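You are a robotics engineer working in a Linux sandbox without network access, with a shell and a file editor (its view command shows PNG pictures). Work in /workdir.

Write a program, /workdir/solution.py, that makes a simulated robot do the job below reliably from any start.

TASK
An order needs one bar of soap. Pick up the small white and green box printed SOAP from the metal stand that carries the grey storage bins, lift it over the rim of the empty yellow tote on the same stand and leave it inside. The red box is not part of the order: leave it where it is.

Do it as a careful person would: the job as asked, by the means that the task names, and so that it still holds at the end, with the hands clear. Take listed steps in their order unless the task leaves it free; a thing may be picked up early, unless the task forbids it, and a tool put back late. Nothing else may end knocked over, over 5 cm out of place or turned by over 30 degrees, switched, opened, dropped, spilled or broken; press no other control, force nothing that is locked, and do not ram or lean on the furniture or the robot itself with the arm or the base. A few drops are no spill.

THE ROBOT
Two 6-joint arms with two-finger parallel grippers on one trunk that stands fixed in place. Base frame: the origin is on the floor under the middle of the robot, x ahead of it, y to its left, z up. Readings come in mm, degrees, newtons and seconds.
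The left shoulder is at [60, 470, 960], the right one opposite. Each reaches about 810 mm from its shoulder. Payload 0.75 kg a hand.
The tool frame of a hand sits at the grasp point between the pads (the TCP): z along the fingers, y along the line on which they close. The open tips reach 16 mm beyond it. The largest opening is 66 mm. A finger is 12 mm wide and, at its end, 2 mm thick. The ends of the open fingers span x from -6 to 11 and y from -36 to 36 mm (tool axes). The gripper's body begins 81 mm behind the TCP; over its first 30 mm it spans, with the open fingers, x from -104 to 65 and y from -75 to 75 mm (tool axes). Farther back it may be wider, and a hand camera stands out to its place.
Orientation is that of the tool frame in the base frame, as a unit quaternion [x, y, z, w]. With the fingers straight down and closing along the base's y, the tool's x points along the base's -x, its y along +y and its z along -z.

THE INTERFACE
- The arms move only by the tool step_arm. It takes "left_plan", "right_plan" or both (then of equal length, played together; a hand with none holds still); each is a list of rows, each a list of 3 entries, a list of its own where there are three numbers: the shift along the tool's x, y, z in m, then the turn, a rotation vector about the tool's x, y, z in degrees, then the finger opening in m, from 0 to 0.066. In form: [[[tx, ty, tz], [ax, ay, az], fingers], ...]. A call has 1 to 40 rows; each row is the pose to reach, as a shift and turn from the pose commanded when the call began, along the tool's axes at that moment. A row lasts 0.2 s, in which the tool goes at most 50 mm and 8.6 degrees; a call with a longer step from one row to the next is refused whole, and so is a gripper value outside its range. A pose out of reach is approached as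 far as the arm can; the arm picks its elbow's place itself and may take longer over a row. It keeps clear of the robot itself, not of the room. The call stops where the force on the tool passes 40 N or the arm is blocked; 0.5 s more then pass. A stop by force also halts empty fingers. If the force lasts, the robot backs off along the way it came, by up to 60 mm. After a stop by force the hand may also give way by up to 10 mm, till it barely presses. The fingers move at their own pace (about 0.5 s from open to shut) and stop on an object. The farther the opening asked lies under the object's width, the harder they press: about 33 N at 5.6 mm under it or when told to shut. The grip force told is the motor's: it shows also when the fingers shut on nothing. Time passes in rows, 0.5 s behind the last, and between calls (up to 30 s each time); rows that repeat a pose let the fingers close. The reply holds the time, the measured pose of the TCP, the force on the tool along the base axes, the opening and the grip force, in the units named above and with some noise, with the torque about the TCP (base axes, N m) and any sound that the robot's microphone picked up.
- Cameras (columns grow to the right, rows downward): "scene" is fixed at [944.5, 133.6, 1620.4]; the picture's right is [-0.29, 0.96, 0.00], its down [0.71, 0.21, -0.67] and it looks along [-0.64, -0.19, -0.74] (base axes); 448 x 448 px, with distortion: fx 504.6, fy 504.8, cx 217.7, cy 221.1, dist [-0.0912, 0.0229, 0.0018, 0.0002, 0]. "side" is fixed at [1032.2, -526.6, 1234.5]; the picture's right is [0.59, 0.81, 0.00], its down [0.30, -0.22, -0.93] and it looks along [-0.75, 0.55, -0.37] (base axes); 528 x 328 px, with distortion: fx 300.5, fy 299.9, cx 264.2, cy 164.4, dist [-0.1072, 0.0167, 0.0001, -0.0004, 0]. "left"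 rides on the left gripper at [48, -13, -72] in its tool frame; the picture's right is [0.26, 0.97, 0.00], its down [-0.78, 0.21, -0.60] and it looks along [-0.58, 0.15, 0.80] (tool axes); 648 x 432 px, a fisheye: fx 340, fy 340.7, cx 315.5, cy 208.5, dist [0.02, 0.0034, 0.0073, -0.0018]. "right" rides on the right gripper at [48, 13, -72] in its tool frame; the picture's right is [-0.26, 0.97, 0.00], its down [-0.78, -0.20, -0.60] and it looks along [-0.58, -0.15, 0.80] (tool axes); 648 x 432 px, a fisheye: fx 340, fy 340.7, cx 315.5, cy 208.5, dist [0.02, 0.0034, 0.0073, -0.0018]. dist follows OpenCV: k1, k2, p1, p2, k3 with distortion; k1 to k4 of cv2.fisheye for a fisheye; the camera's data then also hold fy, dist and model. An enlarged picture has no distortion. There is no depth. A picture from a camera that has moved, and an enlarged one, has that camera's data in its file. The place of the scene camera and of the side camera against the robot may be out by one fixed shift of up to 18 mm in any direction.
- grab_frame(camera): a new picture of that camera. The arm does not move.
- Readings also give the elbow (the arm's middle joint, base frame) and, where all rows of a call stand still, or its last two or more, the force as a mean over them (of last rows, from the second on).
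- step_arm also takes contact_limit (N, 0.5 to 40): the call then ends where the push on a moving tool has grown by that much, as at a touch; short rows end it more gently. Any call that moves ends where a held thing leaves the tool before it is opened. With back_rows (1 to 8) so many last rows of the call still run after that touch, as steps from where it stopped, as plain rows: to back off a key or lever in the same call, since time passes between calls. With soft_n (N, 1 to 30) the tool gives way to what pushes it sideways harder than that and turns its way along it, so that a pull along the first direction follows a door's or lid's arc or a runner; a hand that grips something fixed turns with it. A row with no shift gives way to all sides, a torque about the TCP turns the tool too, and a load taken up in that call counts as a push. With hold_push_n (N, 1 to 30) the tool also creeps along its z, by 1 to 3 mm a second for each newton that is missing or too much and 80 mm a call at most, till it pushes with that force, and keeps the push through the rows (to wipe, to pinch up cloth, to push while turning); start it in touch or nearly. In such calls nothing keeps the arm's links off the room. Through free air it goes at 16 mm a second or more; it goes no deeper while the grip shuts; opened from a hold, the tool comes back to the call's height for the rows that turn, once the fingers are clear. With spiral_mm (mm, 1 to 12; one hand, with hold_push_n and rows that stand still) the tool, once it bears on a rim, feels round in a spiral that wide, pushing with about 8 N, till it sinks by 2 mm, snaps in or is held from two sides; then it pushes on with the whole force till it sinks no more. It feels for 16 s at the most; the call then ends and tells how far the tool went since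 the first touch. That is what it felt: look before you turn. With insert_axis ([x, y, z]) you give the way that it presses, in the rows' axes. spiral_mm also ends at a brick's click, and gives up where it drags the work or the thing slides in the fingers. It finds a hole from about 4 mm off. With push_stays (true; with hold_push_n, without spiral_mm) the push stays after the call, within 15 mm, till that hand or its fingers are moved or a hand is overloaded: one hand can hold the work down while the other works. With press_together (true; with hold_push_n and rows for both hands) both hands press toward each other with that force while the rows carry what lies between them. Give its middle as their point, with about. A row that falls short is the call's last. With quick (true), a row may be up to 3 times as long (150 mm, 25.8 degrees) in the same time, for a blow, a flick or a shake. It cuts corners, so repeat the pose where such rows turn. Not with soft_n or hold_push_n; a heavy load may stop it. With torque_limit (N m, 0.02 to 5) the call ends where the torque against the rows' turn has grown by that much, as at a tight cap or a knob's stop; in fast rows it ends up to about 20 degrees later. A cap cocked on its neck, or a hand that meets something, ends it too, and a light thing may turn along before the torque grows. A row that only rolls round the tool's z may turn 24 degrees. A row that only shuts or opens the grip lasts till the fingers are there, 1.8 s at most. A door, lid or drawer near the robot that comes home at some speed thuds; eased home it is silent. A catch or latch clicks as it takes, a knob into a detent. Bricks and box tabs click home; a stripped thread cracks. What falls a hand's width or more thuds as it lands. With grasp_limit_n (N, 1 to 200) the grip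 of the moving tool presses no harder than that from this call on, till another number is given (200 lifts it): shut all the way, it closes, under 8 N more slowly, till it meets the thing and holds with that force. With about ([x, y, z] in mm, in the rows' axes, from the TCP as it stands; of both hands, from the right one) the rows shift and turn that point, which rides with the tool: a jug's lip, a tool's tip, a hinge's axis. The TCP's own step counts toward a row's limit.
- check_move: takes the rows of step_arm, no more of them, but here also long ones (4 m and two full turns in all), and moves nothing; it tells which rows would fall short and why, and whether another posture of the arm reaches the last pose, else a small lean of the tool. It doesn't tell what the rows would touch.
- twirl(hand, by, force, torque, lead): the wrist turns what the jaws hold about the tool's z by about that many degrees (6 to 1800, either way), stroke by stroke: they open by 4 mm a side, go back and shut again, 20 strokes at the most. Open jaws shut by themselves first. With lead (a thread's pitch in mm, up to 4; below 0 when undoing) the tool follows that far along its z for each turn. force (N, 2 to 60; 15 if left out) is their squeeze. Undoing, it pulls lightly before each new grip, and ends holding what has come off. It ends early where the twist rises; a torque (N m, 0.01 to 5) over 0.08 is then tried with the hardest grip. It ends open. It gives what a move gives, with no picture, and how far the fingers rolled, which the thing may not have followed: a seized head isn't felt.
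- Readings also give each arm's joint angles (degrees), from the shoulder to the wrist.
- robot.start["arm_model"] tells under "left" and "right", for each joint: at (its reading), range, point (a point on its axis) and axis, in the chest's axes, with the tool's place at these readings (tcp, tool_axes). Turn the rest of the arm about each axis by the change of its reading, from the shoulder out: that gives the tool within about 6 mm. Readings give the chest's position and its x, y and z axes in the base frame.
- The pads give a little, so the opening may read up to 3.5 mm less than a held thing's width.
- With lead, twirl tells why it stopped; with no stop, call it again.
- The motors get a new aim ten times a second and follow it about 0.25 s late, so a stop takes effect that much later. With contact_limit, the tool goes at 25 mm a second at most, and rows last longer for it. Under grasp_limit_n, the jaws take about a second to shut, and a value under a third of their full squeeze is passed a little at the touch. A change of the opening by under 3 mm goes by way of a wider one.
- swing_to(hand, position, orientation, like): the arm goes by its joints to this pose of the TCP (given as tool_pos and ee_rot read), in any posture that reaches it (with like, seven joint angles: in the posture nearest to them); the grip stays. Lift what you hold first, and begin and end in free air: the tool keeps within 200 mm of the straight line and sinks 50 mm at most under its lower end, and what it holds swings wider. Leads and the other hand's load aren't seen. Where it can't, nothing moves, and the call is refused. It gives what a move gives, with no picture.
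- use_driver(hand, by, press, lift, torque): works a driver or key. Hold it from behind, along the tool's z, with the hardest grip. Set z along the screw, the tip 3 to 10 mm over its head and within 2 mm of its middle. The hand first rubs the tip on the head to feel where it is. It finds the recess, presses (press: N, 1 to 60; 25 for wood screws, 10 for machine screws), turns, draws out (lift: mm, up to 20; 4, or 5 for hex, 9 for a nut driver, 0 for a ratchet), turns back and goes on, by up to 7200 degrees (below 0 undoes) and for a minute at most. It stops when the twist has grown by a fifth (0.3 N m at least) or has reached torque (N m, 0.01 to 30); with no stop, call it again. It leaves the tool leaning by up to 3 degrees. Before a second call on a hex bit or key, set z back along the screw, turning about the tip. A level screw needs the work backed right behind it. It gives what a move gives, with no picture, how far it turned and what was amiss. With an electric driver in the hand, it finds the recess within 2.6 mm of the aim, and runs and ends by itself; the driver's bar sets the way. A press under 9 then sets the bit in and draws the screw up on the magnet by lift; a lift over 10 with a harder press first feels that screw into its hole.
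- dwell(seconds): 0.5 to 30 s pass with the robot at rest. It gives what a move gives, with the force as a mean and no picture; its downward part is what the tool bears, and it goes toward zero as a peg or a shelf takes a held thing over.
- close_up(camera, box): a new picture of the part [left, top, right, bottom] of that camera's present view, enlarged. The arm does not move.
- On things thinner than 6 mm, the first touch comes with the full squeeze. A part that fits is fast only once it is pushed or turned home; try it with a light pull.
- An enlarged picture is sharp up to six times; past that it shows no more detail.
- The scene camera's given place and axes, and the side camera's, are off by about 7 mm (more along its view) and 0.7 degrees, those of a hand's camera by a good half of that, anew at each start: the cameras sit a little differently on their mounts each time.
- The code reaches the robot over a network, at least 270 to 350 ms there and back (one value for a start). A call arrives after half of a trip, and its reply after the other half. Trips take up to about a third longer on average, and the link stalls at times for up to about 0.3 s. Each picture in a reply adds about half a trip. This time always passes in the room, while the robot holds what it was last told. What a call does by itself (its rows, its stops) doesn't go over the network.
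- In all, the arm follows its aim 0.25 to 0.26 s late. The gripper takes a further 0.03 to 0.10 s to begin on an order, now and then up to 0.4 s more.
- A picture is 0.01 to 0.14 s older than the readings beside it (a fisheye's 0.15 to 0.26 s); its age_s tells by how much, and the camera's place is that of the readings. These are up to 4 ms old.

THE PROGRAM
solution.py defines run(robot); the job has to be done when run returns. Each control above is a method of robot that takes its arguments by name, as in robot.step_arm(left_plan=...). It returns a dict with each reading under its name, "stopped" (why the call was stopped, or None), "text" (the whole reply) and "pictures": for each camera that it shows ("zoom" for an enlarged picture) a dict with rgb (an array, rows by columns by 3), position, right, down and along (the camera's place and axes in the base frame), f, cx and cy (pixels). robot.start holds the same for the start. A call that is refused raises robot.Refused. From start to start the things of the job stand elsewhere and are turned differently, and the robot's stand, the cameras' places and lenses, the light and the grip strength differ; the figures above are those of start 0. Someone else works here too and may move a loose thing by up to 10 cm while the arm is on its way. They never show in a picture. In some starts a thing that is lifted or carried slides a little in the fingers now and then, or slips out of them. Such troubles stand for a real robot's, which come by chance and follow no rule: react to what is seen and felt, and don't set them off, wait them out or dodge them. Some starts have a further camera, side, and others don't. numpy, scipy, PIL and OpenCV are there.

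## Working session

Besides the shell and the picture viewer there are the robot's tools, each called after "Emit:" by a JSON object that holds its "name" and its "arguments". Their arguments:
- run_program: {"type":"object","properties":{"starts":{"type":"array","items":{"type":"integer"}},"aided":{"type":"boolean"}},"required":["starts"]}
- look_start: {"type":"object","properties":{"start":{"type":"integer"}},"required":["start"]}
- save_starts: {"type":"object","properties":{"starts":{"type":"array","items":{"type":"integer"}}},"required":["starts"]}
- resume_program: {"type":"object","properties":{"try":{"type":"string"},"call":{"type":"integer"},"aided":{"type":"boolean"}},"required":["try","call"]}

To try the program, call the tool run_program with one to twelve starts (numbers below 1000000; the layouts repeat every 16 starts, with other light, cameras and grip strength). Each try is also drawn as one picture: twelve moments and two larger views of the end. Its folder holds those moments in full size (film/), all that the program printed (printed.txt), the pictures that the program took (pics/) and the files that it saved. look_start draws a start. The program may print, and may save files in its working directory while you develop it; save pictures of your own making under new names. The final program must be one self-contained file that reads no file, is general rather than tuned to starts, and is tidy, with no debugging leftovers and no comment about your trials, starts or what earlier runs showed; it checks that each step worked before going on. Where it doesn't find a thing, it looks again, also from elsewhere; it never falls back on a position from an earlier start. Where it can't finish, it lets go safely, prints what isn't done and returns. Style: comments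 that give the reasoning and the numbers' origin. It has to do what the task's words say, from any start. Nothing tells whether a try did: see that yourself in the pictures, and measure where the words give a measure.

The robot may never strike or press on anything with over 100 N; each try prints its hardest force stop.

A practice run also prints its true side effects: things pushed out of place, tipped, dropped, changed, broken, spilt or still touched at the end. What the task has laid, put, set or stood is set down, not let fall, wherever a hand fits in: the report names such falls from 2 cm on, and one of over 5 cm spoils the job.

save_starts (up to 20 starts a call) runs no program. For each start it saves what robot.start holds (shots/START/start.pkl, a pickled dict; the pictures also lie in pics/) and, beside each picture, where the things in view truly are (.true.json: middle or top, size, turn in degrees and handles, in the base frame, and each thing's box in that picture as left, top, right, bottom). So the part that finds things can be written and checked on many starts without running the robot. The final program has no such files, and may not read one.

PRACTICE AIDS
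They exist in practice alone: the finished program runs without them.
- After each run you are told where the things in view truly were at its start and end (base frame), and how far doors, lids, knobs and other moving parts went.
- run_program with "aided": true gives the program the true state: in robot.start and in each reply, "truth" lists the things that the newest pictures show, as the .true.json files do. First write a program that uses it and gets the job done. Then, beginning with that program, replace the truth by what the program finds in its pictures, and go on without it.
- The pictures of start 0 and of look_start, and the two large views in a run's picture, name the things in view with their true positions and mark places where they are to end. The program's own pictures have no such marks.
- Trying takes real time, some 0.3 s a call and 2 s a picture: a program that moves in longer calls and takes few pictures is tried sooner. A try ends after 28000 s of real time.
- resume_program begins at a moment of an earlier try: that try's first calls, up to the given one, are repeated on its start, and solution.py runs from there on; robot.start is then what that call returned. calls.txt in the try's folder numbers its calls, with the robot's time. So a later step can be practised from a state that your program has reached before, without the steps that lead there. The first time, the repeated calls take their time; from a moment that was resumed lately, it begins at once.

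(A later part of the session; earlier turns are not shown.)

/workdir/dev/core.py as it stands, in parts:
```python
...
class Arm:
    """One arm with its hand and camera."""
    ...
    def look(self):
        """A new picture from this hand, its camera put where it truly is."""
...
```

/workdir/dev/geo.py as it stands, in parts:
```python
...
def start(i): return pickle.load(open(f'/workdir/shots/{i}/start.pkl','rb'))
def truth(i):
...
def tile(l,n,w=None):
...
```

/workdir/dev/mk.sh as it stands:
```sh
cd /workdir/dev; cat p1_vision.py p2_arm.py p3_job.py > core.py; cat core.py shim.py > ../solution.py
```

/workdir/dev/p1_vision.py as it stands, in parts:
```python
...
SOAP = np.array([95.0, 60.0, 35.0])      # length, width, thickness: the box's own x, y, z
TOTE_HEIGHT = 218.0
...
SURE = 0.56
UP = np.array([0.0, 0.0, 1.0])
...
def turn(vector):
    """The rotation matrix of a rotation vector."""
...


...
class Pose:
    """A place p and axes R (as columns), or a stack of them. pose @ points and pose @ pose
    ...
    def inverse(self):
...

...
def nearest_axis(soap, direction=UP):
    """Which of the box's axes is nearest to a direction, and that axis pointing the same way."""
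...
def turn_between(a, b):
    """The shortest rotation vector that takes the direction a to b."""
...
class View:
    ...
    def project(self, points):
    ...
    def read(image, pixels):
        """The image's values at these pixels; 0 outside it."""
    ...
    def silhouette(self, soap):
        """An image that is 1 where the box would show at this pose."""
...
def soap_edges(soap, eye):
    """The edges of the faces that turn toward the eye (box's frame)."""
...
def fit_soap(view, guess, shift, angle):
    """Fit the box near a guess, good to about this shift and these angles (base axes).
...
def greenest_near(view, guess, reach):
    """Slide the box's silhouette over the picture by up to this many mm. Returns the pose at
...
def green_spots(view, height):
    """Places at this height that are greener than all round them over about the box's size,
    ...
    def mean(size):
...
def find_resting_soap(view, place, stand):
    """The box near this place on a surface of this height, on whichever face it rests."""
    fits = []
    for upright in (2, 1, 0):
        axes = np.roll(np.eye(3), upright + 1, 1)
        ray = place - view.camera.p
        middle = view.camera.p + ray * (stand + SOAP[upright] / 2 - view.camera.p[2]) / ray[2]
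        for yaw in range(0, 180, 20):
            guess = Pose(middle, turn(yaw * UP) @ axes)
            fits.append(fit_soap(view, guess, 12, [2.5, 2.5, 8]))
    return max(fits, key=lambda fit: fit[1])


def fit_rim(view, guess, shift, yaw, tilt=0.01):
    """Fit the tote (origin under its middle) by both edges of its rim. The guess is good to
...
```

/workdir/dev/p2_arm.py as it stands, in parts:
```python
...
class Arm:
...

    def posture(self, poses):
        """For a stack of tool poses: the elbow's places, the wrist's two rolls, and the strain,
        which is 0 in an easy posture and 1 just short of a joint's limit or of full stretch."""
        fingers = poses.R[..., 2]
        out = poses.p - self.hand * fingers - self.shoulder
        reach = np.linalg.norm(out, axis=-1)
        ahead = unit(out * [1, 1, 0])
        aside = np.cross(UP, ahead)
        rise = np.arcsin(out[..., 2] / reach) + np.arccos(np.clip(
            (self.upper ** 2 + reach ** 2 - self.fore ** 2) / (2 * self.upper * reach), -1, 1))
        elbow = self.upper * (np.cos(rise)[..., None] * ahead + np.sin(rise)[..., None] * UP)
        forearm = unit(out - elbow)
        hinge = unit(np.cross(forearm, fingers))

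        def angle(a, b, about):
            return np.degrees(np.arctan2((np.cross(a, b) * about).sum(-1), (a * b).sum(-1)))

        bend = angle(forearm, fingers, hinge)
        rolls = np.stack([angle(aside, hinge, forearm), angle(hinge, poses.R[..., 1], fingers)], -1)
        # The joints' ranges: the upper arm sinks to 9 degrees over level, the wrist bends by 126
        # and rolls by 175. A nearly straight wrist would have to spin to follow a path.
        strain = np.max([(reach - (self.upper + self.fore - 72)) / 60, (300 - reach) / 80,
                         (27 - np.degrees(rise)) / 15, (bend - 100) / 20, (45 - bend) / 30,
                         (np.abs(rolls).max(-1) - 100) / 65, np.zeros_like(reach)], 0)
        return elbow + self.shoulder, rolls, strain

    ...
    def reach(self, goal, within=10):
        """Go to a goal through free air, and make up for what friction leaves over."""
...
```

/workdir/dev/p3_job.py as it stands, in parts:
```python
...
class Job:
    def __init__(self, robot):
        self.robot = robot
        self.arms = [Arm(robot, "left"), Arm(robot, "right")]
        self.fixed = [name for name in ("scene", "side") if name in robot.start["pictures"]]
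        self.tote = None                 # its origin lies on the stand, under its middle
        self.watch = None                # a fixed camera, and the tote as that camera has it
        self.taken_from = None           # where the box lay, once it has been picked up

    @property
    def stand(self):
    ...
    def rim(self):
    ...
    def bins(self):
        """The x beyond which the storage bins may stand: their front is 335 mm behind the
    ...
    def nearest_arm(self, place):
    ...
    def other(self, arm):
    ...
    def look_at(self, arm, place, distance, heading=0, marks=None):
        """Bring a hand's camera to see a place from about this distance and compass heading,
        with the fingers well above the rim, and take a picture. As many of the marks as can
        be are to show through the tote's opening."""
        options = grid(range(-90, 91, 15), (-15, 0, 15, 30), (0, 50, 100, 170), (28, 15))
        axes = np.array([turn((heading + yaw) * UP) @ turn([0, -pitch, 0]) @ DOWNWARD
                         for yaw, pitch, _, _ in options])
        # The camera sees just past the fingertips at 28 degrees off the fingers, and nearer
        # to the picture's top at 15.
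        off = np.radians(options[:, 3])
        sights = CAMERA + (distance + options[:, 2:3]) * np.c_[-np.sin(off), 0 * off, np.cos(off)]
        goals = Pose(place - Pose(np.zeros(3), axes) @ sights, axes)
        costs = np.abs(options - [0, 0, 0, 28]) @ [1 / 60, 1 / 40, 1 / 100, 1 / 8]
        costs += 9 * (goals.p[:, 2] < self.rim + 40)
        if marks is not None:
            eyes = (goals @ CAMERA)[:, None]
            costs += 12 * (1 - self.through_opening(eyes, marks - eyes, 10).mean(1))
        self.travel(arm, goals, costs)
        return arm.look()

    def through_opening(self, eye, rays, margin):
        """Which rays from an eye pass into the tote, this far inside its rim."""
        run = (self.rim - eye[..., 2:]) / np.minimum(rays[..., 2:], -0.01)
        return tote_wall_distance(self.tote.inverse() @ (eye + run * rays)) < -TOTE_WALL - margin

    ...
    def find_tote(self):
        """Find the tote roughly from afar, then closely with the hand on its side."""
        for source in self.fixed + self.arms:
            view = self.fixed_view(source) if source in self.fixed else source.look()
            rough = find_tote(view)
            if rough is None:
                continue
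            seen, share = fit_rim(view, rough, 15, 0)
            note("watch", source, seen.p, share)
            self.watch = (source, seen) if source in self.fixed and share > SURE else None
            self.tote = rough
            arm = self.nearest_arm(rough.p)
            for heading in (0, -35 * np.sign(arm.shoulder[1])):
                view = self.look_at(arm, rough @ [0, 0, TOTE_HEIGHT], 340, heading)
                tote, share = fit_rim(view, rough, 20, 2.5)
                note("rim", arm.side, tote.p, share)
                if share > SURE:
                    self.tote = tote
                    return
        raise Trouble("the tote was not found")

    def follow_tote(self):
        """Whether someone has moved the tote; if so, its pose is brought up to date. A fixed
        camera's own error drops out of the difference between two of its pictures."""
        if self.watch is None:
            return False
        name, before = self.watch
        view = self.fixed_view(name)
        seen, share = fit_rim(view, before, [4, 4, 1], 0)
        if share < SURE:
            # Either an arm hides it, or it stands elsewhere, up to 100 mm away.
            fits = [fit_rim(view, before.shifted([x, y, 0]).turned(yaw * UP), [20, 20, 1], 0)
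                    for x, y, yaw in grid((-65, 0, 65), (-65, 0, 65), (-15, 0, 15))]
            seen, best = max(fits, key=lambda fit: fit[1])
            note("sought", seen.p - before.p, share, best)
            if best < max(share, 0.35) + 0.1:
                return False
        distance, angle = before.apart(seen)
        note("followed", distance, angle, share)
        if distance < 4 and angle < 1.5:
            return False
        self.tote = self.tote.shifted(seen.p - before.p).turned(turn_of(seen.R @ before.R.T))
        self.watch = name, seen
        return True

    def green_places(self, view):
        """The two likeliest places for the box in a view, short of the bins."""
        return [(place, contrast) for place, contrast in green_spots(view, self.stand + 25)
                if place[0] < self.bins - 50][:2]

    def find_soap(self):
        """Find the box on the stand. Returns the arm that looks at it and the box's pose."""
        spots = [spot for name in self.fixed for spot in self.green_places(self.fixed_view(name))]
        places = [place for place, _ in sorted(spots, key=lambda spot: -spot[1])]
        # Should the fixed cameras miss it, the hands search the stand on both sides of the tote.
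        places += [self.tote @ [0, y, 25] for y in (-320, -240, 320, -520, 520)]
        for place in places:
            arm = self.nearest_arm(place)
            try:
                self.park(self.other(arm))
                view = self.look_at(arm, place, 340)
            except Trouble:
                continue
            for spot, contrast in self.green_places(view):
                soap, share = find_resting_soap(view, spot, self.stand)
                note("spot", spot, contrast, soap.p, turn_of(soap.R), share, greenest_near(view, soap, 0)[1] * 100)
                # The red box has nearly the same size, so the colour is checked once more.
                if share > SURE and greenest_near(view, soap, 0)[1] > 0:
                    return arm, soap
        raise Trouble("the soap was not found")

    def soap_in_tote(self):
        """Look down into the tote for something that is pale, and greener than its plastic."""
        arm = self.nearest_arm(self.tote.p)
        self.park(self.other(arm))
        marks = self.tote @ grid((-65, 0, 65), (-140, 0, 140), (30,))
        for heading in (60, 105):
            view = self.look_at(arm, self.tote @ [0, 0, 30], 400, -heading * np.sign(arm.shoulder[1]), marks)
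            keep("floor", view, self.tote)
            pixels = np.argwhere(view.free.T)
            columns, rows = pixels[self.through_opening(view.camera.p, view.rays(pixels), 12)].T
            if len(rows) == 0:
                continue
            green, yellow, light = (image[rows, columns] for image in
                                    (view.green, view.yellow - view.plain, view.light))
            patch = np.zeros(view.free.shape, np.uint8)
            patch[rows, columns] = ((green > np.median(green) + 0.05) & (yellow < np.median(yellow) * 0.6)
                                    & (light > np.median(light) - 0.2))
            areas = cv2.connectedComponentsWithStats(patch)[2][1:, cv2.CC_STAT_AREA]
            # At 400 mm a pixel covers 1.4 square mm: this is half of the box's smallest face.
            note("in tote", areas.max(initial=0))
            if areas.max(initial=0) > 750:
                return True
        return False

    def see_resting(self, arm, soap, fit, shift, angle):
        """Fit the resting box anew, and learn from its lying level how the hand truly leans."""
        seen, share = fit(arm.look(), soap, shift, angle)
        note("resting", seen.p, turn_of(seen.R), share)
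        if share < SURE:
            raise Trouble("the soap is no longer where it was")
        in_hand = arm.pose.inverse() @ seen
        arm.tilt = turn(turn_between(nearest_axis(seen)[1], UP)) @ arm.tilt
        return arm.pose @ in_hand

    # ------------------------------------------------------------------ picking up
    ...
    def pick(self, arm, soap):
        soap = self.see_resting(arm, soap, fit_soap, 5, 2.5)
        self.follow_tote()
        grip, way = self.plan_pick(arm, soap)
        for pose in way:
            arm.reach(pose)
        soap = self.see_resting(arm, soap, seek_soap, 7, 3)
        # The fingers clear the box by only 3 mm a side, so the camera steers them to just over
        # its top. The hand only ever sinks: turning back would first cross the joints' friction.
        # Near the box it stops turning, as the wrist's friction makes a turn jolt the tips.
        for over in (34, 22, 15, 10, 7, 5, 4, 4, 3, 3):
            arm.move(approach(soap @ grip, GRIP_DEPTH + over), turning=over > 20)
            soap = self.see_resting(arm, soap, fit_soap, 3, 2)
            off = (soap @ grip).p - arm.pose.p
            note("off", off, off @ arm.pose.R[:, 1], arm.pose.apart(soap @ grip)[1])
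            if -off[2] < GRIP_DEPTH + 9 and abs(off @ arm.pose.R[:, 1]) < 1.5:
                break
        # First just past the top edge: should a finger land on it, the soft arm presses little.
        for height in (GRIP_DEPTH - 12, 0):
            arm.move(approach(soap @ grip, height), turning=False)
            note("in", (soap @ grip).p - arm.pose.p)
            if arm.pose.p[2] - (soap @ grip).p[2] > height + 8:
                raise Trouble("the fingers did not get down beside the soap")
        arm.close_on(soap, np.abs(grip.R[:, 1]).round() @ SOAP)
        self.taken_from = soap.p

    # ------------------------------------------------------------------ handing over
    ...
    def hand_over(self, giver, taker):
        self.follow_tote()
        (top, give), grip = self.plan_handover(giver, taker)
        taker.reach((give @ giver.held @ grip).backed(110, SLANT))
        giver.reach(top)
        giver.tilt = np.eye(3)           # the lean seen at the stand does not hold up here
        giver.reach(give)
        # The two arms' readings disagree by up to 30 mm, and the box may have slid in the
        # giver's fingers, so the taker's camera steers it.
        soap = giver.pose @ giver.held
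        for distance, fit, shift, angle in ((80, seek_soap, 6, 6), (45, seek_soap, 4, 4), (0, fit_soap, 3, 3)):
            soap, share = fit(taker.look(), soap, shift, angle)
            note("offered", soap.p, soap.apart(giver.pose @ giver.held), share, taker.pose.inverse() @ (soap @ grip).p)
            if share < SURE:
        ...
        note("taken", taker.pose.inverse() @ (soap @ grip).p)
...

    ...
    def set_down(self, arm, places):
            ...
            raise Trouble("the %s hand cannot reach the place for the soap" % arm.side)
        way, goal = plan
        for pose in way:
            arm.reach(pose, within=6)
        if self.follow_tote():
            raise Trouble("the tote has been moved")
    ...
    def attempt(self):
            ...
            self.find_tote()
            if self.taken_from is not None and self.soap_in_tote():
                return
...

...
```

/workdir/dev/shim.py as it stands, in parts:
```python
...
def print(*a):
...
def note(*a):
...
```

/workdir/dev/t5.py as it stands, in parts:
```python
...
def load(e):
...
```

```bash
cd /workdir/dev; export OMP_NUM_THREADS=1; cat > t16.py <<'P'
import pickle,glob,sys,re
from t5 import *
class R_:
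    def __init__(s,i): s.start=start(i)
    def grab_frame(s,camera): return s.start
out=[]
for i in range(int(sys.argv[1]),40,2):
    TT=truth(i); S=np.array(TT['soap box']['centre']); T=np.array(TT['open tub']['centre'])
    a=Arm(R_(i),'right'); v=a.look()
    sp=[(p,c) for p,c in green_spots(v,727) if p[0]<T[0]+260][:3]; o=[]
    for p,c in sp:
        s,sh=find_resting_soap(v,p,702); o.append('%s c%.0f s%.2f g%.1f'%('TRUE' if np.linalg.norm(s.p-S)<60 else str((s.p-S).round()),c*1000,sh,100*greenest_near(v,s,0)[1]))
    print(i,'vis %.2f'%v.free[v.silhouette(Pose(S))>0].mean(),' | '.join(o))
P
(python3 t16.py 0 > a.txt & python3 t16.py 1 > b.txt; wait); cat a.txt b.txt | sort -n
```

```text
0 vis 1.00 TRUE c23 s0.71 g3.0
1 vis 1.00 TRUE c11 s0.66 g1.2 | [194.   3.  -6.] c8 s0.67 g1.0 | [ 189. -271.  -10.] c7 s0.63 g0.7
2 vis 1.00 TRUE c18 s0.74 g2.2 | [196. 122.  -4.] c8 s0.68 g0.7 | [ 189. -194.  -14.] c6 s0.60 g0.5
3 vis 1.00 TRUE c15 s0.61 g1.6
4 vis 1.00 TRUE c15 s0.69 g1.9
5 vis 1.00 TRUE c18 s0.70 g2.5
6 vis 1.00 TRUE c24 s0.73 g3.2
7 vis 1.00 TRUE c25 s0.74 g3.1 | [-140. -482.   19.] c7 s0.49 g0.9
8 vis 1.00 TRUE c17 s0.58 g2.0 | [-140. -478.   12.] c8 s0.43 g0.5
9 vis 1.00 TRUE c23 s0.71 g3.0
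10 vis 1.00 TRUE c14 s0.55 g1.6 | [ 198. -235.   -8.] c7 s0.59 g0.7 | [ 202. -110.   -7.] c6 s0.56 g0.7
11 vis 1.00 TRUE c20 s0.70 g2.2 | [-145. -509.   18.] c7 s0.41 g0.9 | [-142.  532.    2.] c6 s0.43 g1.5
12 vis 1.00 TRUE c11 s0.64 g1.3 | [-83. 605.  -1.] c7 s0.39 g1.7 | [-153.   74.    9.] c7 s0.49 g0.7
13 vis 1.00 TRUE c12 s0.57 g1.4 | [178.  61.  -5.] c8 s0.70 g1.0 | [ 188. -275.   -8.] c7 s0.59 g0.9
14 vis 1.00 TRUE c17 s0.67 g2.0
15 vis 1.00 TRUE c20 s0.77 g2.7
16 vis 1.00 TRUE c14 s0.61 g1.8
17 vis 1.00 TRUE c24 s0.77 g3.3
18 vis 1.00 TRUE c16 s0.66 g1.9 | [ 179. -301.  -12.] c9 s0.58 g0.8 | [195.  23.  -8.] c8 s0.70 g1.1
19 vis 1.00 TRUE c18 s0.72 g2.1
20 vis 1.00 TRUE c20 s0.73 g2.5 | [202. 123.  19.] c7 s0.61 g0.4 | [190.  26.  -0.] c7 s0.70 g0.9
21 vis 1.00 TRUE c19 s0.71 g1.3 | [-173.  117.   15.] c6 s0.54 g0.8
22 vis 1.00 TRUE c17 s0.63 g1.9 | [-158.  -97.   11.] c7 s0.53 g0.6
23 vis 1.00 TRUE c17 s0.66 g2.2
24 vis 1.00 TRUE c16 s0.66 g2.0
25 vis 1.00 TRUE c18 s0.66 g2.3
26 vis 1.00 TRUE c17 s0.70 g2.0 | [ 210. -260.   -5.] c6 s0.59 g0.8
27 vis 1.00 TRUE c23 s0.69 g2.6 | [-137. -543.   -9.] c8 s0.39 g0.9 | [-177. -115.   12.] c7 s0.47 g0.5
28 vis 1.00 TRUE c22 s0.66 g2.5 | [-80. 582.  -3.] c8 s0.44 g2.1 | [-170. -128.   13.] c8 s0.44 g0.5
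29 vis 1.00 TRUE c16 s0.66 g2.2
30 vis 1.00 TRUE c18 s0.69 g2.4 | [ 205. -119.    7.] c7 s0.58 g0.7 | [-123. -450.   17.] c6 s0.29 g0.2
31 vis 1.00 TRUE c13 s0.55 g1.4
32 vis 1.00 TRUE c18 s0.65 g2.3
33 vis 1.00 TRUE c20 s0.67 g2.5
34 vis 1.00 TRUE c13 s0.55 g1.5 | [ 190. -102.  -10.] c7 s0.58 g0.7 | [192.  20.  -6.] c6 s0.67 g0.8
35 vis 1.00 TRUE c16 s0.67 g1.7
36 vis 1.00 TRUE c16 s0.62 g1.8 | [188.  50.  -6.] c9 s0.64 g0.6 | [ 202. -271.  -11.] c9 s0.60 g0.9
37 vis 1.00 TRUE c17 s0.45 g0.7 | [-240. -349.   15.] c6 s0.56 g0.7
38 vis 1.00 TRUE c16 s0.72 g2.1
39 vis 1.00 TRUE c16 s0.64 g1.9
```

```bash
cd /workdir/dev; export OMP_NUM_THREADS=1; cat > t17.py <<'P'
from t5 import *
class R_:
    def __init__(s,i): s.start=start(i)
    def grab_frame(s,camera): return s.start
l=[]
for i in (37,21,31,10,34,13):
    TT=truth(i); S=np.array(TT['soap box']['centre']); T=np.array(TT['open tub']['centre'])
    a=Arm(R_(i),'right'); v=a.look()
    p,c=[(p,c) for p,c in green_spots(v,727) if p[0]<T[0]+260][0]
    s,sh=find_resting_soap(v,p,702); im=v.rgb[:,:,::-1].copy(); u=v.project(p).astype(int)
    im=cv2.resize(im,None,fx=4,fy=4,interpolation=cv2.INTER_CUBIC)
    for a_,b in soap_edges(s,v.camera.p):
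        w=(v.project(s@np.linspace(a_,b,12))+.5)*4; cv2.polylines(im,[np.round(w).astype(np.int32)],False,(0,0,255),1,cv2.LINE_AA)
    x,y=np.clip(u*4-240,0,None); im=im[y:y+480,x:x+480].copy(); cv2.putText(im,f'{i} {sh:.2f}',(5,25),0,.8,(0,255,255),2); l.append(im); print(i,s.p-S,p-S,nearest_axis(s))
cv2.imwrite('v.png',tile(l,3))
P
python3 t17.py
```

```text
37 [-32.9  -0.2  46.5] [-45.   0.   8.] (np.int64(0), array([-0. ,  0.1,  1. ]))
21 [ 2.9 -3.9  9. ] [-45.   0.   8.] (np.int64(2), array([-0., -0.,  1.]))
31 [-21.5   8.2  -7. ] [-65.  10.   8.] (np.int64(2), array([ 0., -0.,  1.]))
10 [-33.8  22.4  33.4] [-30.  20.   8.] (np.int64(0), array([0. , 0.1, 1. ]))
34 [-26.8   4.9   0.5] [-60.   5.   8.] (np.int64(2), array([0., 0., 1.]))
13 [-26.5  33.8 -12.3] [-60.  30.   8.] (np.int64(2), array([ 0., -0.,  1.]))
```

View /workdir/dev/v.png

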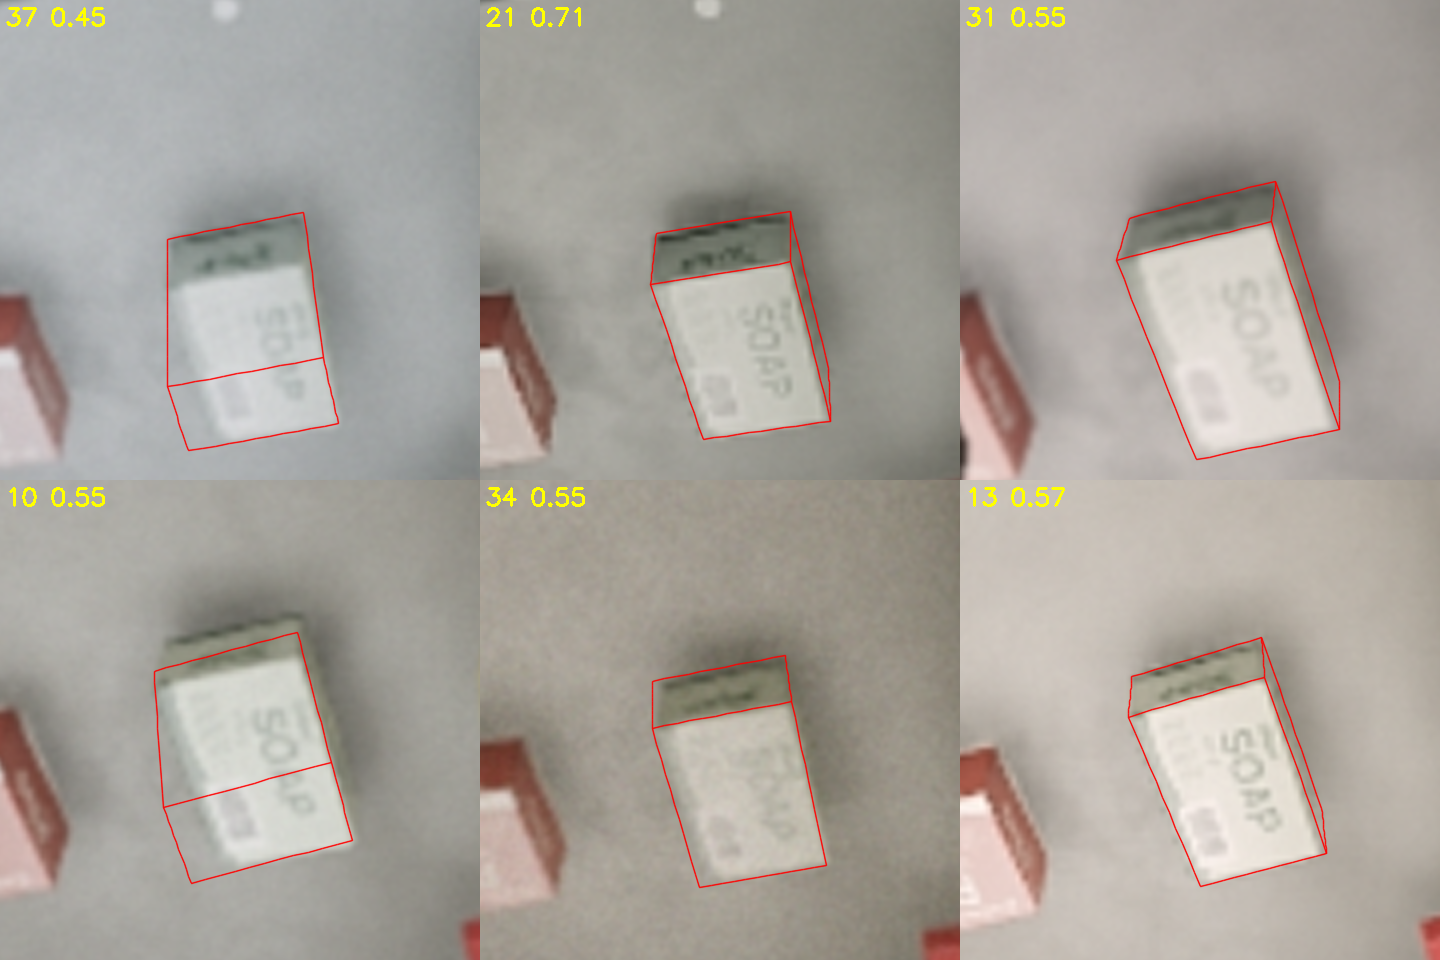

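```bash
cd /workdir/dev; export OMP_NUM_THREADS=1; python3 - <<'P'
def rep(a,b):
    global s
    assert s.count(a)==1,(s.count(a),a)
    s=s.replace(a,b)
s=open('p1_vision.py').read()
rep('''    fits = []
    for upright in (2, 1, 0):
        axes = np.roll(np.eye(3), upright + 1, 1)
        ray = place - view.camera.p
        middle = view.camera.p + ray * (stand + SOAP[upright] / 2 - view.camera.p[2]) / ray[2]
        for yaw in range(0, 180, 20):
            guess = Pose(middle, turn(yaw * UP) @ axes)
            fits.append(fit_soap(view, guess, 12, [2.5, 2.5, 8]))
    return max(fits, key=lambda fit: fit[1])
''','''    fits = []
    # Glare can leave only one side of it green, so a second round starts from the first's middle.
    for _ in range(2):
        ray = place - view.camera.p
        for upright, yaw in itertools.product((2, 1, 0), range(0, 180, 20)):
            middle = view.camera.p + ray * (stand + SOAP[upright] / 2 - view.camera.p[2]) / ray[2]
            guess = Pose(middle, turn(yaw * UP) @ np.roll(np.eye(3), upright + 1, 1))
            fits.append(fit_soap(view, guess, 12, [2.5, 2.5, 8]))
        soap, share = max(fits, key=lambda fit: fit[1])
        place = soap.p
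    return soap, share
''')
open('p1_vision.py','w').write(s)

s=open('p3_job.py').read()
rep('''        self.taken_from = None           # where the box lay, once it has been picked up
''','''        self.taken_from = None           # where the box lay, once it has been picked up
        self.crossed = False             # whether it has been carried over the rim since
''')
rep('''            seen, share = fit_rim(view, rough, 15, 0)
            note("watch", source, seen.p, share)
            self.watch = (source, seen) if source in self.fixed and share > SURE else None
            self.tote = rough
            arm = self.nearest_arm(rough.p)
            for heading in (0, -35 * np.sign(arm.shoulder[1])):
                view = self.look_at(arm, rough @ [0, 0, TOTE_HEIGHT], 340, heading)
                tote, share = fit_rim(view, rough, 20, 2.5)
''','''            seen, share = fit_rim(view, rough, 15, 4)
            note("watch", source, seen.p, share)
            self.watch = (source, seen) if source in self.fixed and share > SURE else None
            # A fixed camera is true to under a degree, a hand's to some millimetres: the fit
            # takes the yaw from the one and the distances from the other.
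            self.tote, shift, yaw = (seen, 12, 0.5) if self.watch else (rough, 20, 4)
            arm = self.nearest_arm(self.tote.p)
            for heading in (0, -35 * np.sign(arm.shoulder[1])):
                view = self.look_at(arm, self.tote @ [0, 0, TOTE_HEIGHT], 340, heading)
                tote, share = fit_rim(view, self.tote, shift, yaw, 3)
''')
rep('''fit_rim(view, before, [4, 4, 1], 0)''','''fit_rim(view, before, [4, 4, 1], 4)''')
rep('''[20, 20, 1], 0)''','''[20, 20, 1], 4)''')
rep('''            if best < max(share, 0.35) + 0.1:
''','''            if best < max(share, 0.4) + 0.1:
''')
rep('''        """The two likeliest places for the box in a view, short of the bins."""
        return [(place, contrast) for place, contrast in green_spots(view, self.stand + 25)
                if place[0] < self.bins - 50][:2]
''','''        """The two likeliest places for the box in a view. The stand is free up to the rails
        that carry the bins, which begin 190 mm behind the tote's middle."""
        return [(place, contrast) for place, contrast in green_spots(view, self.stand + 25)
                if place[0] < self.tote.p[0] + 190][:2]
''')
rep('''                # The red box has nearly the same size, so the colour is checked once more.
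                if share > SURE and greenest_near(view, soap, 0)[1] > 0:
                    return arm, soap
''','''                # From afar, glare can wipe out a whole side. The red box has nearly the same
                # size, so the colour counts too: the soap is 1.5 to 3 % greener than the stand.
                if share > SURE - 0.08 and greenest_near(view, soap, 0)[1] > 0.009:
                    return arm, arm.level_by(soap)
''')
rep('''        """Fit the resting box anew, and learn from its lying level how the hand truly leans."""
''','''        """Fit the resting box anew, from where the hand is now."""
''')
rep('''        in_hand = arm.pose.inverse() @ seen
        arm.tilt = turn(turn_between(nearest_axis(seen)[1], UP)) @ arm.tilt
        return arm.pose @ in_hand
''','''        return arm.level_by(seen)
''')
rep('''        soap = self.see_resting(arm, soap, fit_soap, 5, 2.5)
''','')
rep('''        self.taken_from = soap.p
''','''        self.taken_from, self.crossed = soap.p, False
''')
rep('''        giver.reach(top)
''','''        giver.reach(top)
        self.crossed = True
''')
rep('''        way, goal = plan
        for pose in way:
''','''        way, goal = plan
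        self.crossed = True
        for pose in way:
''')
rep('''if self.taken_from is not None and self.soap_in_tote():''','''if self.crossed and self.soap_in_tote():''')
rep('''            costs += 12 * (1 - self.through_opening(eyes, marks - eyes, 10).mean(1))
''','''            costs += 12 * (1 - self.within_walls(eyes, marks - eyes, TOTE_HEIGHT, 10).mean(1))
''')
rep('''    def through_opening(self, eye, rays, margin):
        """Which rays from an eye pass into the tote, this far inside its rim."""
        run = (self.rim - eye[..., 2:]) / np.minimum(rays[..., 2:], -0.01)
''','''    def within_walls(self, eye, rays, height, margin):
        """Which rays from an eye run this far inside the tote's walls at this height."""
        run = (self.stand + height - eye[..., 2:]) / np.minimum(rays[..., 2:], -0.01)
''')
rep('''            pixels = np.argwhere(view.free.T)
            columns, rows = pixels[self.through_opening(view.camera.p, view.rays(pixels), 12)].T
''','''            # Only pixels that look in at the rim and on down to where the box could be.
            pixels = np.argwhere(view.free.T)
            eye, rays = view.camera.p, view.rays(pixels)
            columns, rows = pixels[self.within_walls(eye, rays, TOTE_HEIGHT, 12)
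                                   & self.within_walls(eye, rays, SOAP.max() + 20, 0)].T
''')
open('p3_job.py','w').write(s)
s=open('p2_arm.py').read()
rep('''    def posture(self, poses):''','''    def level_by(self, soap):
        """Learn how the hand truly leans from its sight of the box, which rests level.
        Returns the box's pose put right likewise."""
        in_hand = self.pose.inverse() @ soap
        self.tilt = turn(turn_between(nearest_axis(soap)[1], UP)) @ self.tilt
        return self.pose @ in_hand

    def posture(self, poses):''')
open('p2_arm.py','w').write(s)
P
sh mk.sh; sed -i 's/T\[0\]+260/T[0]+190/' t16.py; (python3 t16.py 0 > a.txt & python3 t16.py 1 > b.txt; wait); cat a.txt b.txt | sort -n | cut -c1-140 | grep -E "\||s0\.[45]|s0.6[0-2]|g1\.[0-4]|g0"
```

```text
1 vis 1.00 TRUE c11 s0.68 g1.2
3 vis 1.00 TRUE c15 s0.61 g1.6
7 vis 1.00 TRUE c25 s0.75 g3.1 | [-109. -519.   17.] c7 s0.50 g0.8
8 vis 1.00 TRUE c17 s0.58 g2.0 | [-103. -496.   20.] c8 s0.45 g0.8
10 vis 1.00 TRUE c14 s0.57 g1.9 | [-130. -480.    8.] c6 s0.27 g0.3
11 vis 1.00 TRUE c20 s0.70 g2.2 | [-145. -509.   18.] c7 s0.41 g0.9 | [-142.  532.    2.] c6 s0.43 g1.5
12 vis 1.00 TRUE c11 s0.64 g1.4 | [-83. 605.  -1.] c7 s0.39 g1.7 | [-153.   74.    9.] c7 s0.49 g0.7
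13 vis 1.00 TRUE c12 s0.61 g1.4
16 vis 1.00 TRUE c14 s0.61 g1.8
18 vis 1.00 TRUE c16 s0.66 g1.9 | [-160.  533.   32.] c6 s0.64 g1.9
21 vis 1.00 TRUE c19 s0.74 g1.4 | [-173.  117.   15.] c6 s0.54 g0.8
22 vis 1.00 TRUE c17 s0.64 g1.9 | [-158.  -97.   11.] c7 s0.53 g0.6
27 vis 1.00 TRUE c23 s0.69 g2.6 | [-176. -483.   14.] c8 s0.45 g0.7 | [-177. -122.   11.] c7 s0.48 g0.5
28 vis 1.00 TRUE c22 s0.66 g2.5 | [-100.  533.   16.] c8 s0.45 g2.0 | [-171. -139.   15.] c8 s0.44 g0.5
30 vis 1.00 TRUE c18 s0.69 g2.4 | [-167. -430.   18.] c6 s0.39 g0.4
31 vis 1.00 TRUE c13 s0.56 g1.3
34 vis 1.00 TRUE c13 s0.62 g1.5
36 vis 1.00 TRUE c16 s0.62 g1.7 | [-198.  549.   14.] c7 s0.53 g1.8 | [-187.  -98.   11.] c7 s0.45 g0.5
37 vis 1.00 TRUE c17 s0.64 g0.8 | [-239. -359.   15.] c6 s0.57 g0.6
```

```bash
cd /workdir/dev; export OMP_NUM_THREADS=1; sed -i 's/the soap is 1.5 to 3 % greener than the stand./the soap is 1 to 3 % greener than the stand./; s/greenest_near(view, soap, 0)\[1\] > 0.009/greenest_near(view, soap, 0)[1] > 0.005/' p3_job.py; sh mk.sh
cat > t18.py <<'P'
import pickle,glob,sys
from t5 import *
for r in sorted(glob.glob('../runs/009_*'))+sorted(glob.glob('../runs/01*')):
    log=pickle.load(open(f'{r}/log.pkl','rb')); o=[]
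    for e in log:
        if e[0]=='floor':
            view=load(e); j=Job.__new__(Job); j.tote=Pose(*e[3][0])
            pixels = np.argwhere(view.free.T); eye, rays = view.camera.p, view.rays(pixels)
            columns, rows = pixels[j.within_walls(eye, rays, TOTE_HEIGHT, 12) & j.within_walls(eye, rays, SOAP.max() + 20, 0)].T
            green, yellow, light = (image[rows, columns] for image in (view.green, view.yellow - view.plain, view.light))
            patch = np.zeros(view.free.shape, np.uint8)
            patch[rows, columns] = ((green > np.median(green) + 0.05) & (yellow < np.median(yellow) * 0.6) & (light > np.median(light) - 0.2))
            o.append(int(cv2.connectedComponentsWithStats(patch)[2][1:, cv2.CC_STAT_AREA].max(initial=0)))
    print(r[-8:],o,end='; ')
P
python3 t18.py; sed -n '/def find_soap/,/def soap_in_tote/p' p3_job.py
```

```text
start108 [0, 0]; start111 [2427]; start112 [2251]; start113 [2723]; start114 [2382]; start115 [2626]; start116 [0, 0, 2425]; start117 [2449]; start118 [0, 0, 2322]; start119 [1938]; start120 [2203]; start121 [2269]; start122 [2565]; start123 [2221]; start124 [2497]; start125 [0, 0, 2166]; start126 [0, 0, 2510]; start127 [2281]; start129 [2503]; start130 [2541]; start131 [2239]; start136 [2175];     def find_soap(self):
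        """Find the box on the stand. Returns the arm that looks at it and the box's pose."""
        spots = [spot for name in self.fixed for spot in self.green_places(self.fixed_view(name))]
        places = [place for place, _ in sorted(spots, key=lambda spot: -spot[1])]
        # Should the fixed cameras miss it, the hands search the stand on both sides of the tote.
        places += [self.tote @ [0, y, 25] for y in (-320, -240, 320, -520, 520)]
        for place in places:
            arm = self.nearest_arm(place)
            try:
                self.park(self.other(arm))
                view = self.look_at(arm, place, 340)
            except Trouble:
                continue
            for spot, contrast in self.green_places(view):
                soap, share = find_resting_soap(view, spot, self.stand)
                note("spot", spot, contrast, soap.p, turn_of(soap.R), share, greenest_near(view, soap, 0)[1] * 100)
                # From afar, glare can wipe out a whole side. The red box has nearly the same
                # size, so the colour counts too: the soap is 1 to 3 % greener than the stand.
                if share > SURE - 0.08 and greenest_near(view, soap, 0)[1] > 0.005:
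                    return arm, arm.level_by(soap)
        raise Trouble("the soap was not found")

    def soap_in_tote(self):
```

Emit:
{"name": "run_program", "arguments": {"starts": [8,12,13,21,31,34,36,37]}}

```text
start 8: the program ran to its end; ended at 90 s after 66 calls; force stops 0; side effects: none; picture: runs/011_start8/film.png
truly, at the start (base frame, mm): soap box middle [600.0, -250.0, 719.0], turned 0.0 degrees; open tub middle [560.0, 60.0, 811.0], turned 0.0 degrees
truly, at the end (base frame, mm): soap box middle [559.0, 122.0, 753.0], turned 87.0 degrees; open tub middle [560.0, 60.0, 811.0], turned 0.0 degrees; second clamp lever middle [740.0, 303.0, 743.0], turned to -0.0 degrees (shut 0.0, open 100.0); stationery box middle [600.0, -400.0, 724.0], turned -90.0 degrees
truly, parts that move: third clamp lever turns from 0 (shut) to 100 (open) degrees: -0 at the start, -0 to -0 on the way, -0 at the end; third clamp plunger slides from -1 (shut) to 24 (open) mm: 0.4 at the start, 0.4 to 0.4 on the way, 0.4 at the end; third clamp tip slides from 0 (shut) to 5 (open) mm: 2 at the start, 2 to 2 on the way, 2 at the end; fourth clamp lever turns from 0 (shut) to 100 (open) degrees: -0 at the start, -0 to -0 on the way, -0 at the end; second clamp lever turns from 0 (shut) to 100 (open) degrees: -0 at the start, -0 to -0 on the way, -0 at the end; second clamp plunger slides from -1 (shut) to 24 (open) mm: 0.4 at the start, 0.4 to 0.4 on the way, 0.4 at the end; second clamp tip slides from 0 (shut) to 5 (open) mm: 2 at the start, 2 to 2 on the way, 2 at the end
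The soap is in the tote.

start 12: the program ran to its end; ended at 86 s after 66 calls; force stops 0; side effects: none; picture: runs/011_start12/film.png
truly, at the start (base frame, mm): soap box middle [550.0, -250.0, 719.0], turned 0.0 degrees; open tub middle [510.0, 60.0, 811.0], turned 0.0 degrees
truly, at the end (base frame, mm): soap box middle [511.0, 148.0, 753.0], turned 88.0 degrees; open tub middle [510.0, 60.0, 811.0], turned 0.0 degrees; stationery box middle [550.0, -400.0, 724.0], turned -90.0 degrees; second clamp lever middle [690.0, 304.0, 743.0], turned to -0.0 degrees (shut 0.0, open 100.0)
truly, parts that move: third clamp lever turns from 0 (shut) to 100 (open) degrees: -0 at the start, -0 to -0 on the way, -0 at the end; third clamp plunger slides from -1 (shut) to 24 (open) mm: 0.4 at the start, 0.4 to 0.4 on the way, 0.4 at the end; third clamp tip slides from 0 (shut) to 5 (open) mm: 2 at the start, 2 to 2 on the way, 2 at the end; fourth clamp lever turns from 0 (shut) to 100 (open) degrees: -0 at the start, -0 to -0 on the way, -0 at the end; second clamp lever turns from 0 (shut) to 100 (open) degrees: -0 at the start, -0 to -0 on the way, -0 at the end; second clamp plunger slides from -1 (shut) to 24 (open) mm: 0.4 at the start, 0.4 to 0.4 on the way, 0.4 at the end; second clamp tip slides from 0 (shut) to 5 (open) mm: 2 at the start, 2 to 2 on the way, 2 at the end
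The soap is in the tote.

start 13: the program ran to its end; ended at 143 s after 105 calls; force stops 0; side effects: none; picture: runs/011_start13/film.png
truly, at the start (base frame, mm): soap box middle [550.0, -300.0, 719.0], turned 0.0 degrees; open tub middle [510.0, 10.0, 811.0], turned 0.0 degrees
truly, at the end (base frame, mm): soap box middle [529.0, 66.0, 753.0], turned -6.0 degrees; open tub middle [510.0, 10.0, 811.0], turned 0.0 degrees; stationery box middle [550.0, -450.0, 724.0], turned -90.0 degrees; second clamp lever middle [690.0, 253.0, 743.0], turned to -0.0 degrees (shut 0.0, open 100.0)
truly, parts that move: third clamp lever turns from 0 (shut) to 100 (open) degrees: -0 at the start, -0 to -0 on the way, -0 at the end; third clamp plunger slides from -1 (shut) to 24 (open) mm: 0.4 at the start, 0.4 to 0.4 on the way, 0.4 at the end; third clamp tip slides from 0 (shut) to 5 (open) mm: 2 at the start, 2 to 2 on the way, 2 at the end; fourth clamp lever turns from 0 (shut) to 100 (open) degrees: -0 at the start, -0 to -0 on the way, -0 at the end; second clamp lever turns from 0 (shut) to 100 (open) degrees: -0 at the start, -0 to -0 on the way, -0 at the end; second clamp plunger slides from -1 (shut) to 24 (open) mm: 0.4 at the start, 0.4 to 0.4 on the way, 0.4 at the end; second clamp tip slides from 0 (shut) to 5 (open) mm: 2 at the start, 2 to 2 on the way, 2 at the end
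Setback: the soap slipped out of the right hand
The soap is in the tote.

start 21: the program ran to its end; ended at 101 s after 75 calls; force stops 0; side effects: none; picture: runs/011_start21/film.png
truly, at the start (base frame, mm): soap box middle [600.0, -200.0, 719.0], turned 0.0 degrees; open tub middle [560.0, 110.0, 811.0], turned 0.0 degrees
truly, at the end (base frame, mm): soap box middle [574.0, 204.0, 753.0], turned 9.0 degrees; open tub middle [560.0, 110.0, 811.0], turned 0.0 degrees; second clamp lever middle [740.0, 353.0, 743.0], turned to -0.0 degrees (shut 0.0, open 100.0); stationery box middle [600.0, -350.0, 724.0], turned -90.0 degrees
truly, parts that move: third clamp lever turns from 0 (shut) to 100 (open) degrees: -0 at the start, -0 to -0 on the way, -0 at the end; third clamp plunger slides from -1 (shut) to 24 (open) mm: 0.4 at the start, 0.4 to 0.4 on the way, 0.4 at the end; third clamp tip slides from 0 (shut) to 5 (open) mm: 2 at the start, 2 to 2 on the way, 2 at the end; fourth clamp lever turns from 0 (shut) to 100 (open) degrees: -0 at the start, -0 to -0 on the way, -0 at the end; second clamp lever turns from 0 (shut) to 100 (open) degrees: -0 at the start, -0 to -0 on the way, -0 at the end; second clamp plunger slides from -1 (shut) to 24 (open) mm: 0.4 at the start, 0.4 to 0.4 on the way, 0.4 at the end; second clamp tip slides from 0 (shut) to 5 (open) mm: 2 at the start, 2 to 2 on the way, 2 at the end
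The soap is in the tote.

start 31: the program ran to its end; ended at 82 s after 59 calls; force stops 0; side effects: none; picture: runs/011_start31/film.png
truly, at the start (base frame, mm): soap box middle [500.0, -300.0, 719.0], turned 0.0 degrees; open tub middle [460.0, 10.0, 811.0], turned 0.0 degrees
truly, at the end (base frame, mm): soap box middle [460.0, 92.0, 753.0], turned -90.0 degrees; open tub middle [460.0, 10.0, 811.0], turned 0.0 degrees; stationery box middle [500.0, -450.0, 724.0], turned -90.0 degrees; second clamp lever middle [640.0, 253.0, 743.0], turned to -0.0 degrees (shut 0.0, open 100.0); third clamp lever middle [640.0, -223.0, 743.0], turned to -0.0 degrees (shut 0.0, open 100.0)
truly, parts that move: second clamp lever turns from 0 (shut) to 100 (open) degrees: -0 at the start, -0 to -0 on the way, -0 at the end; third clamp lever turns from 0 (shut) to 100 (open) degrees: -0 at the start, -0 to -0 on the way, -0 at the end; third clamp plunger slides from -1 (shut) to 24 (open) mm: 0.4 at the start, 0.4 to 0.4 on the way, 0.4 at the end; third clamp tip slides from 0 (shut) to 5 (open) mm: 2 at the start, 2 to 2 on the way, 2 at the end; fourth clamp lever turns from 0 (shut) to 100 (open) degrees: -0 at the start, -0 to -0 on the way, -0 at the end; second clamp plunger slides from -1 (shut) to 24 (open) mm: 0.4 at the start, 0.4 to 0.4 on the way, 0.4 at the end; second clamp tip slides from 0 (shut) to 5 (open) mm: 2 at the start, 2 to 2 on the way, 2 at the end
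The soap is in the tote.

start 34: the program ran to its end; ended at 84 s after 62 calls; force stops 0; side effects: none; picture: runs/011_start34/film.png
truly, at the start (base frame, mm): soap box middle [600.0, -200.0, 719.0], turned 0.0 degrees; open tub middle [560.0, 110.0, 811.0], turned 0.0 degrees
truly, at the end (base frame, mm): soap box middle [554.0, 203.0, 753.0], turned 104.0 degrees; open tub middle [560.0, 110.0, 811.0], turned 0.0 degrees; second clamp lever middle [740.0, 353.0, 743.0], turned to -0.0 degrees (shut 0.0, open 100.0); stationery box middle [600.0, -350.0, 724.0], turned -90.0 degrees
truly, parts that move: third clamp lever turns from 0 (shut) to 100 (open) degrees: -0 at the start, -0 to -0 on the way, -0 at the end; third clamp plunger slides from -1 (shut) to 24 (open) mm: 0.4 at the start, 0.4 to 0.4 on the way, 0.4 at the end; third clamp tip slides from 0 (shut) to 5 (open) mm: 2 at the start, 2 to 2 on the way, 2 at the end; fourth clamp lever turns from 0 (shut) to 100 (open) degrees: -0 at the start, -0 to -0 on the way, -0 at the end; second clamp lever turns from 0 (shut) to 100 (open) degrees: -0 at the start, -0 to -0 on the way, -0 at the end; second clamp plunger slides from -1 (shut) to 24 (open) mm: 0.4 at the start, 0.4 to 0.4 on the way, 0.4 at the end; second clamp tip slides from 0 (shut) to 5 (open) mm: 2 at the start, 2 to 2 on the way, 2 at the end
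The soap is in the tote.

start 36: the program ran to its end; ended at 87 s after 63 calls; force stops 0; side effects: none; picture: runs/011_start36/film.png
truly, at the start (base frame, mm): soap box middle [550.0, -250.0, 719.0], turned 0.0 degrees; open tub middle [510.0, 60.0, 811.0], turned 0.0 degrees
truly, at the end (base frame, mm): soap box middle [514.0, 158.0, 753.0], turned 103.0 degrees; open tub middle [510.0, 60.0, 811.0], turned 0.0 degrees; stationery box middle [550.0, -400.0, 724.0], turned -90.0 degrees; second clamp lever middle [690.0, 303.0, 743.0], turned to -0.0 degrees (shut 0.0, open 100.0)
truly, parts that move: third clamp lever turns from 0 (shut) to 100 (open) degrees: -0 at the start, -0 to -0 on the way, -0 at the end; third clamp plunger slides from -1 (shut) to 24 (open) mm: 0.4 at the start, 0.4 to 0.4 on the way, 0.4 at the end; third clamp tip slides from 0 (shut) to 5 (open) mm: 2 at the start, 2 to 2 on the way, 2 at the end; fourth clamp lever turns from 0 (shut) to 100 (open) degrees: -0 at the start, -0 to -0 on the way, -0 at the end; second clamp lever turns from 0 (shut) to 100 (open) degrees: -0 at the start, -0 to -0 on the way, -0 at the end; second clamp plunger slides from -1 (shut) to 24 (open) mm: 0.4 at the start, 0.4 to 0.4 on the way, 0.4 at the end
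The soap is in the tote.

start 37: the program ran to its end; ended at 85 s after 59 calls; force stops 0; side effects: none; picture: runs/011_start37/film.png
truly, at the start (base frame, mm): soap box middle [600.0, -200.0, 719.0], turned 0.0 degrees; open tub middle [560.0, 110.0, 811.0], turned 0.0 degrees
truly, at the end (base frame, mm): soap box middle [564.0, 194.0, 753.0], turned 81.0 degrees; open tub middle [560.0, 110.0, 811.0], turned 0.0 degrees; second clamp lever middle [740.0, 353.0, 743.0], turned to -0.0 degrees (shut 0.0, open 100.0); stationery box middle [600.0, -350.0, 724.0], turned -90.0 degrees
truly, parts that move: third clamp lever turns from 0 (shut) to 100 (open) degrees: -0 at the start, -0 to -0 on the way, -0 at the end; third clamp plunger slides from -1 (shut) to 24 (open) mm: 0.4 at the start, 0.4 to 0.4 on the way, 0.4 at the end; third clamp tip slides from 0 (shut) to 5 (open) mm: 2 at the start, 2 to 2 on the way, 2 at the end; fourth clamp lever turns from 0 (shut) to 100 (open) degrees: -0 at the start, -0 to -0 on the way, -0 at the end; second clamp lever turns from 0 (shut) to 100 (open) degrees: -0 at the start, -0 to -0 on the way, -0 at the end
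The soap is in the tote.
```

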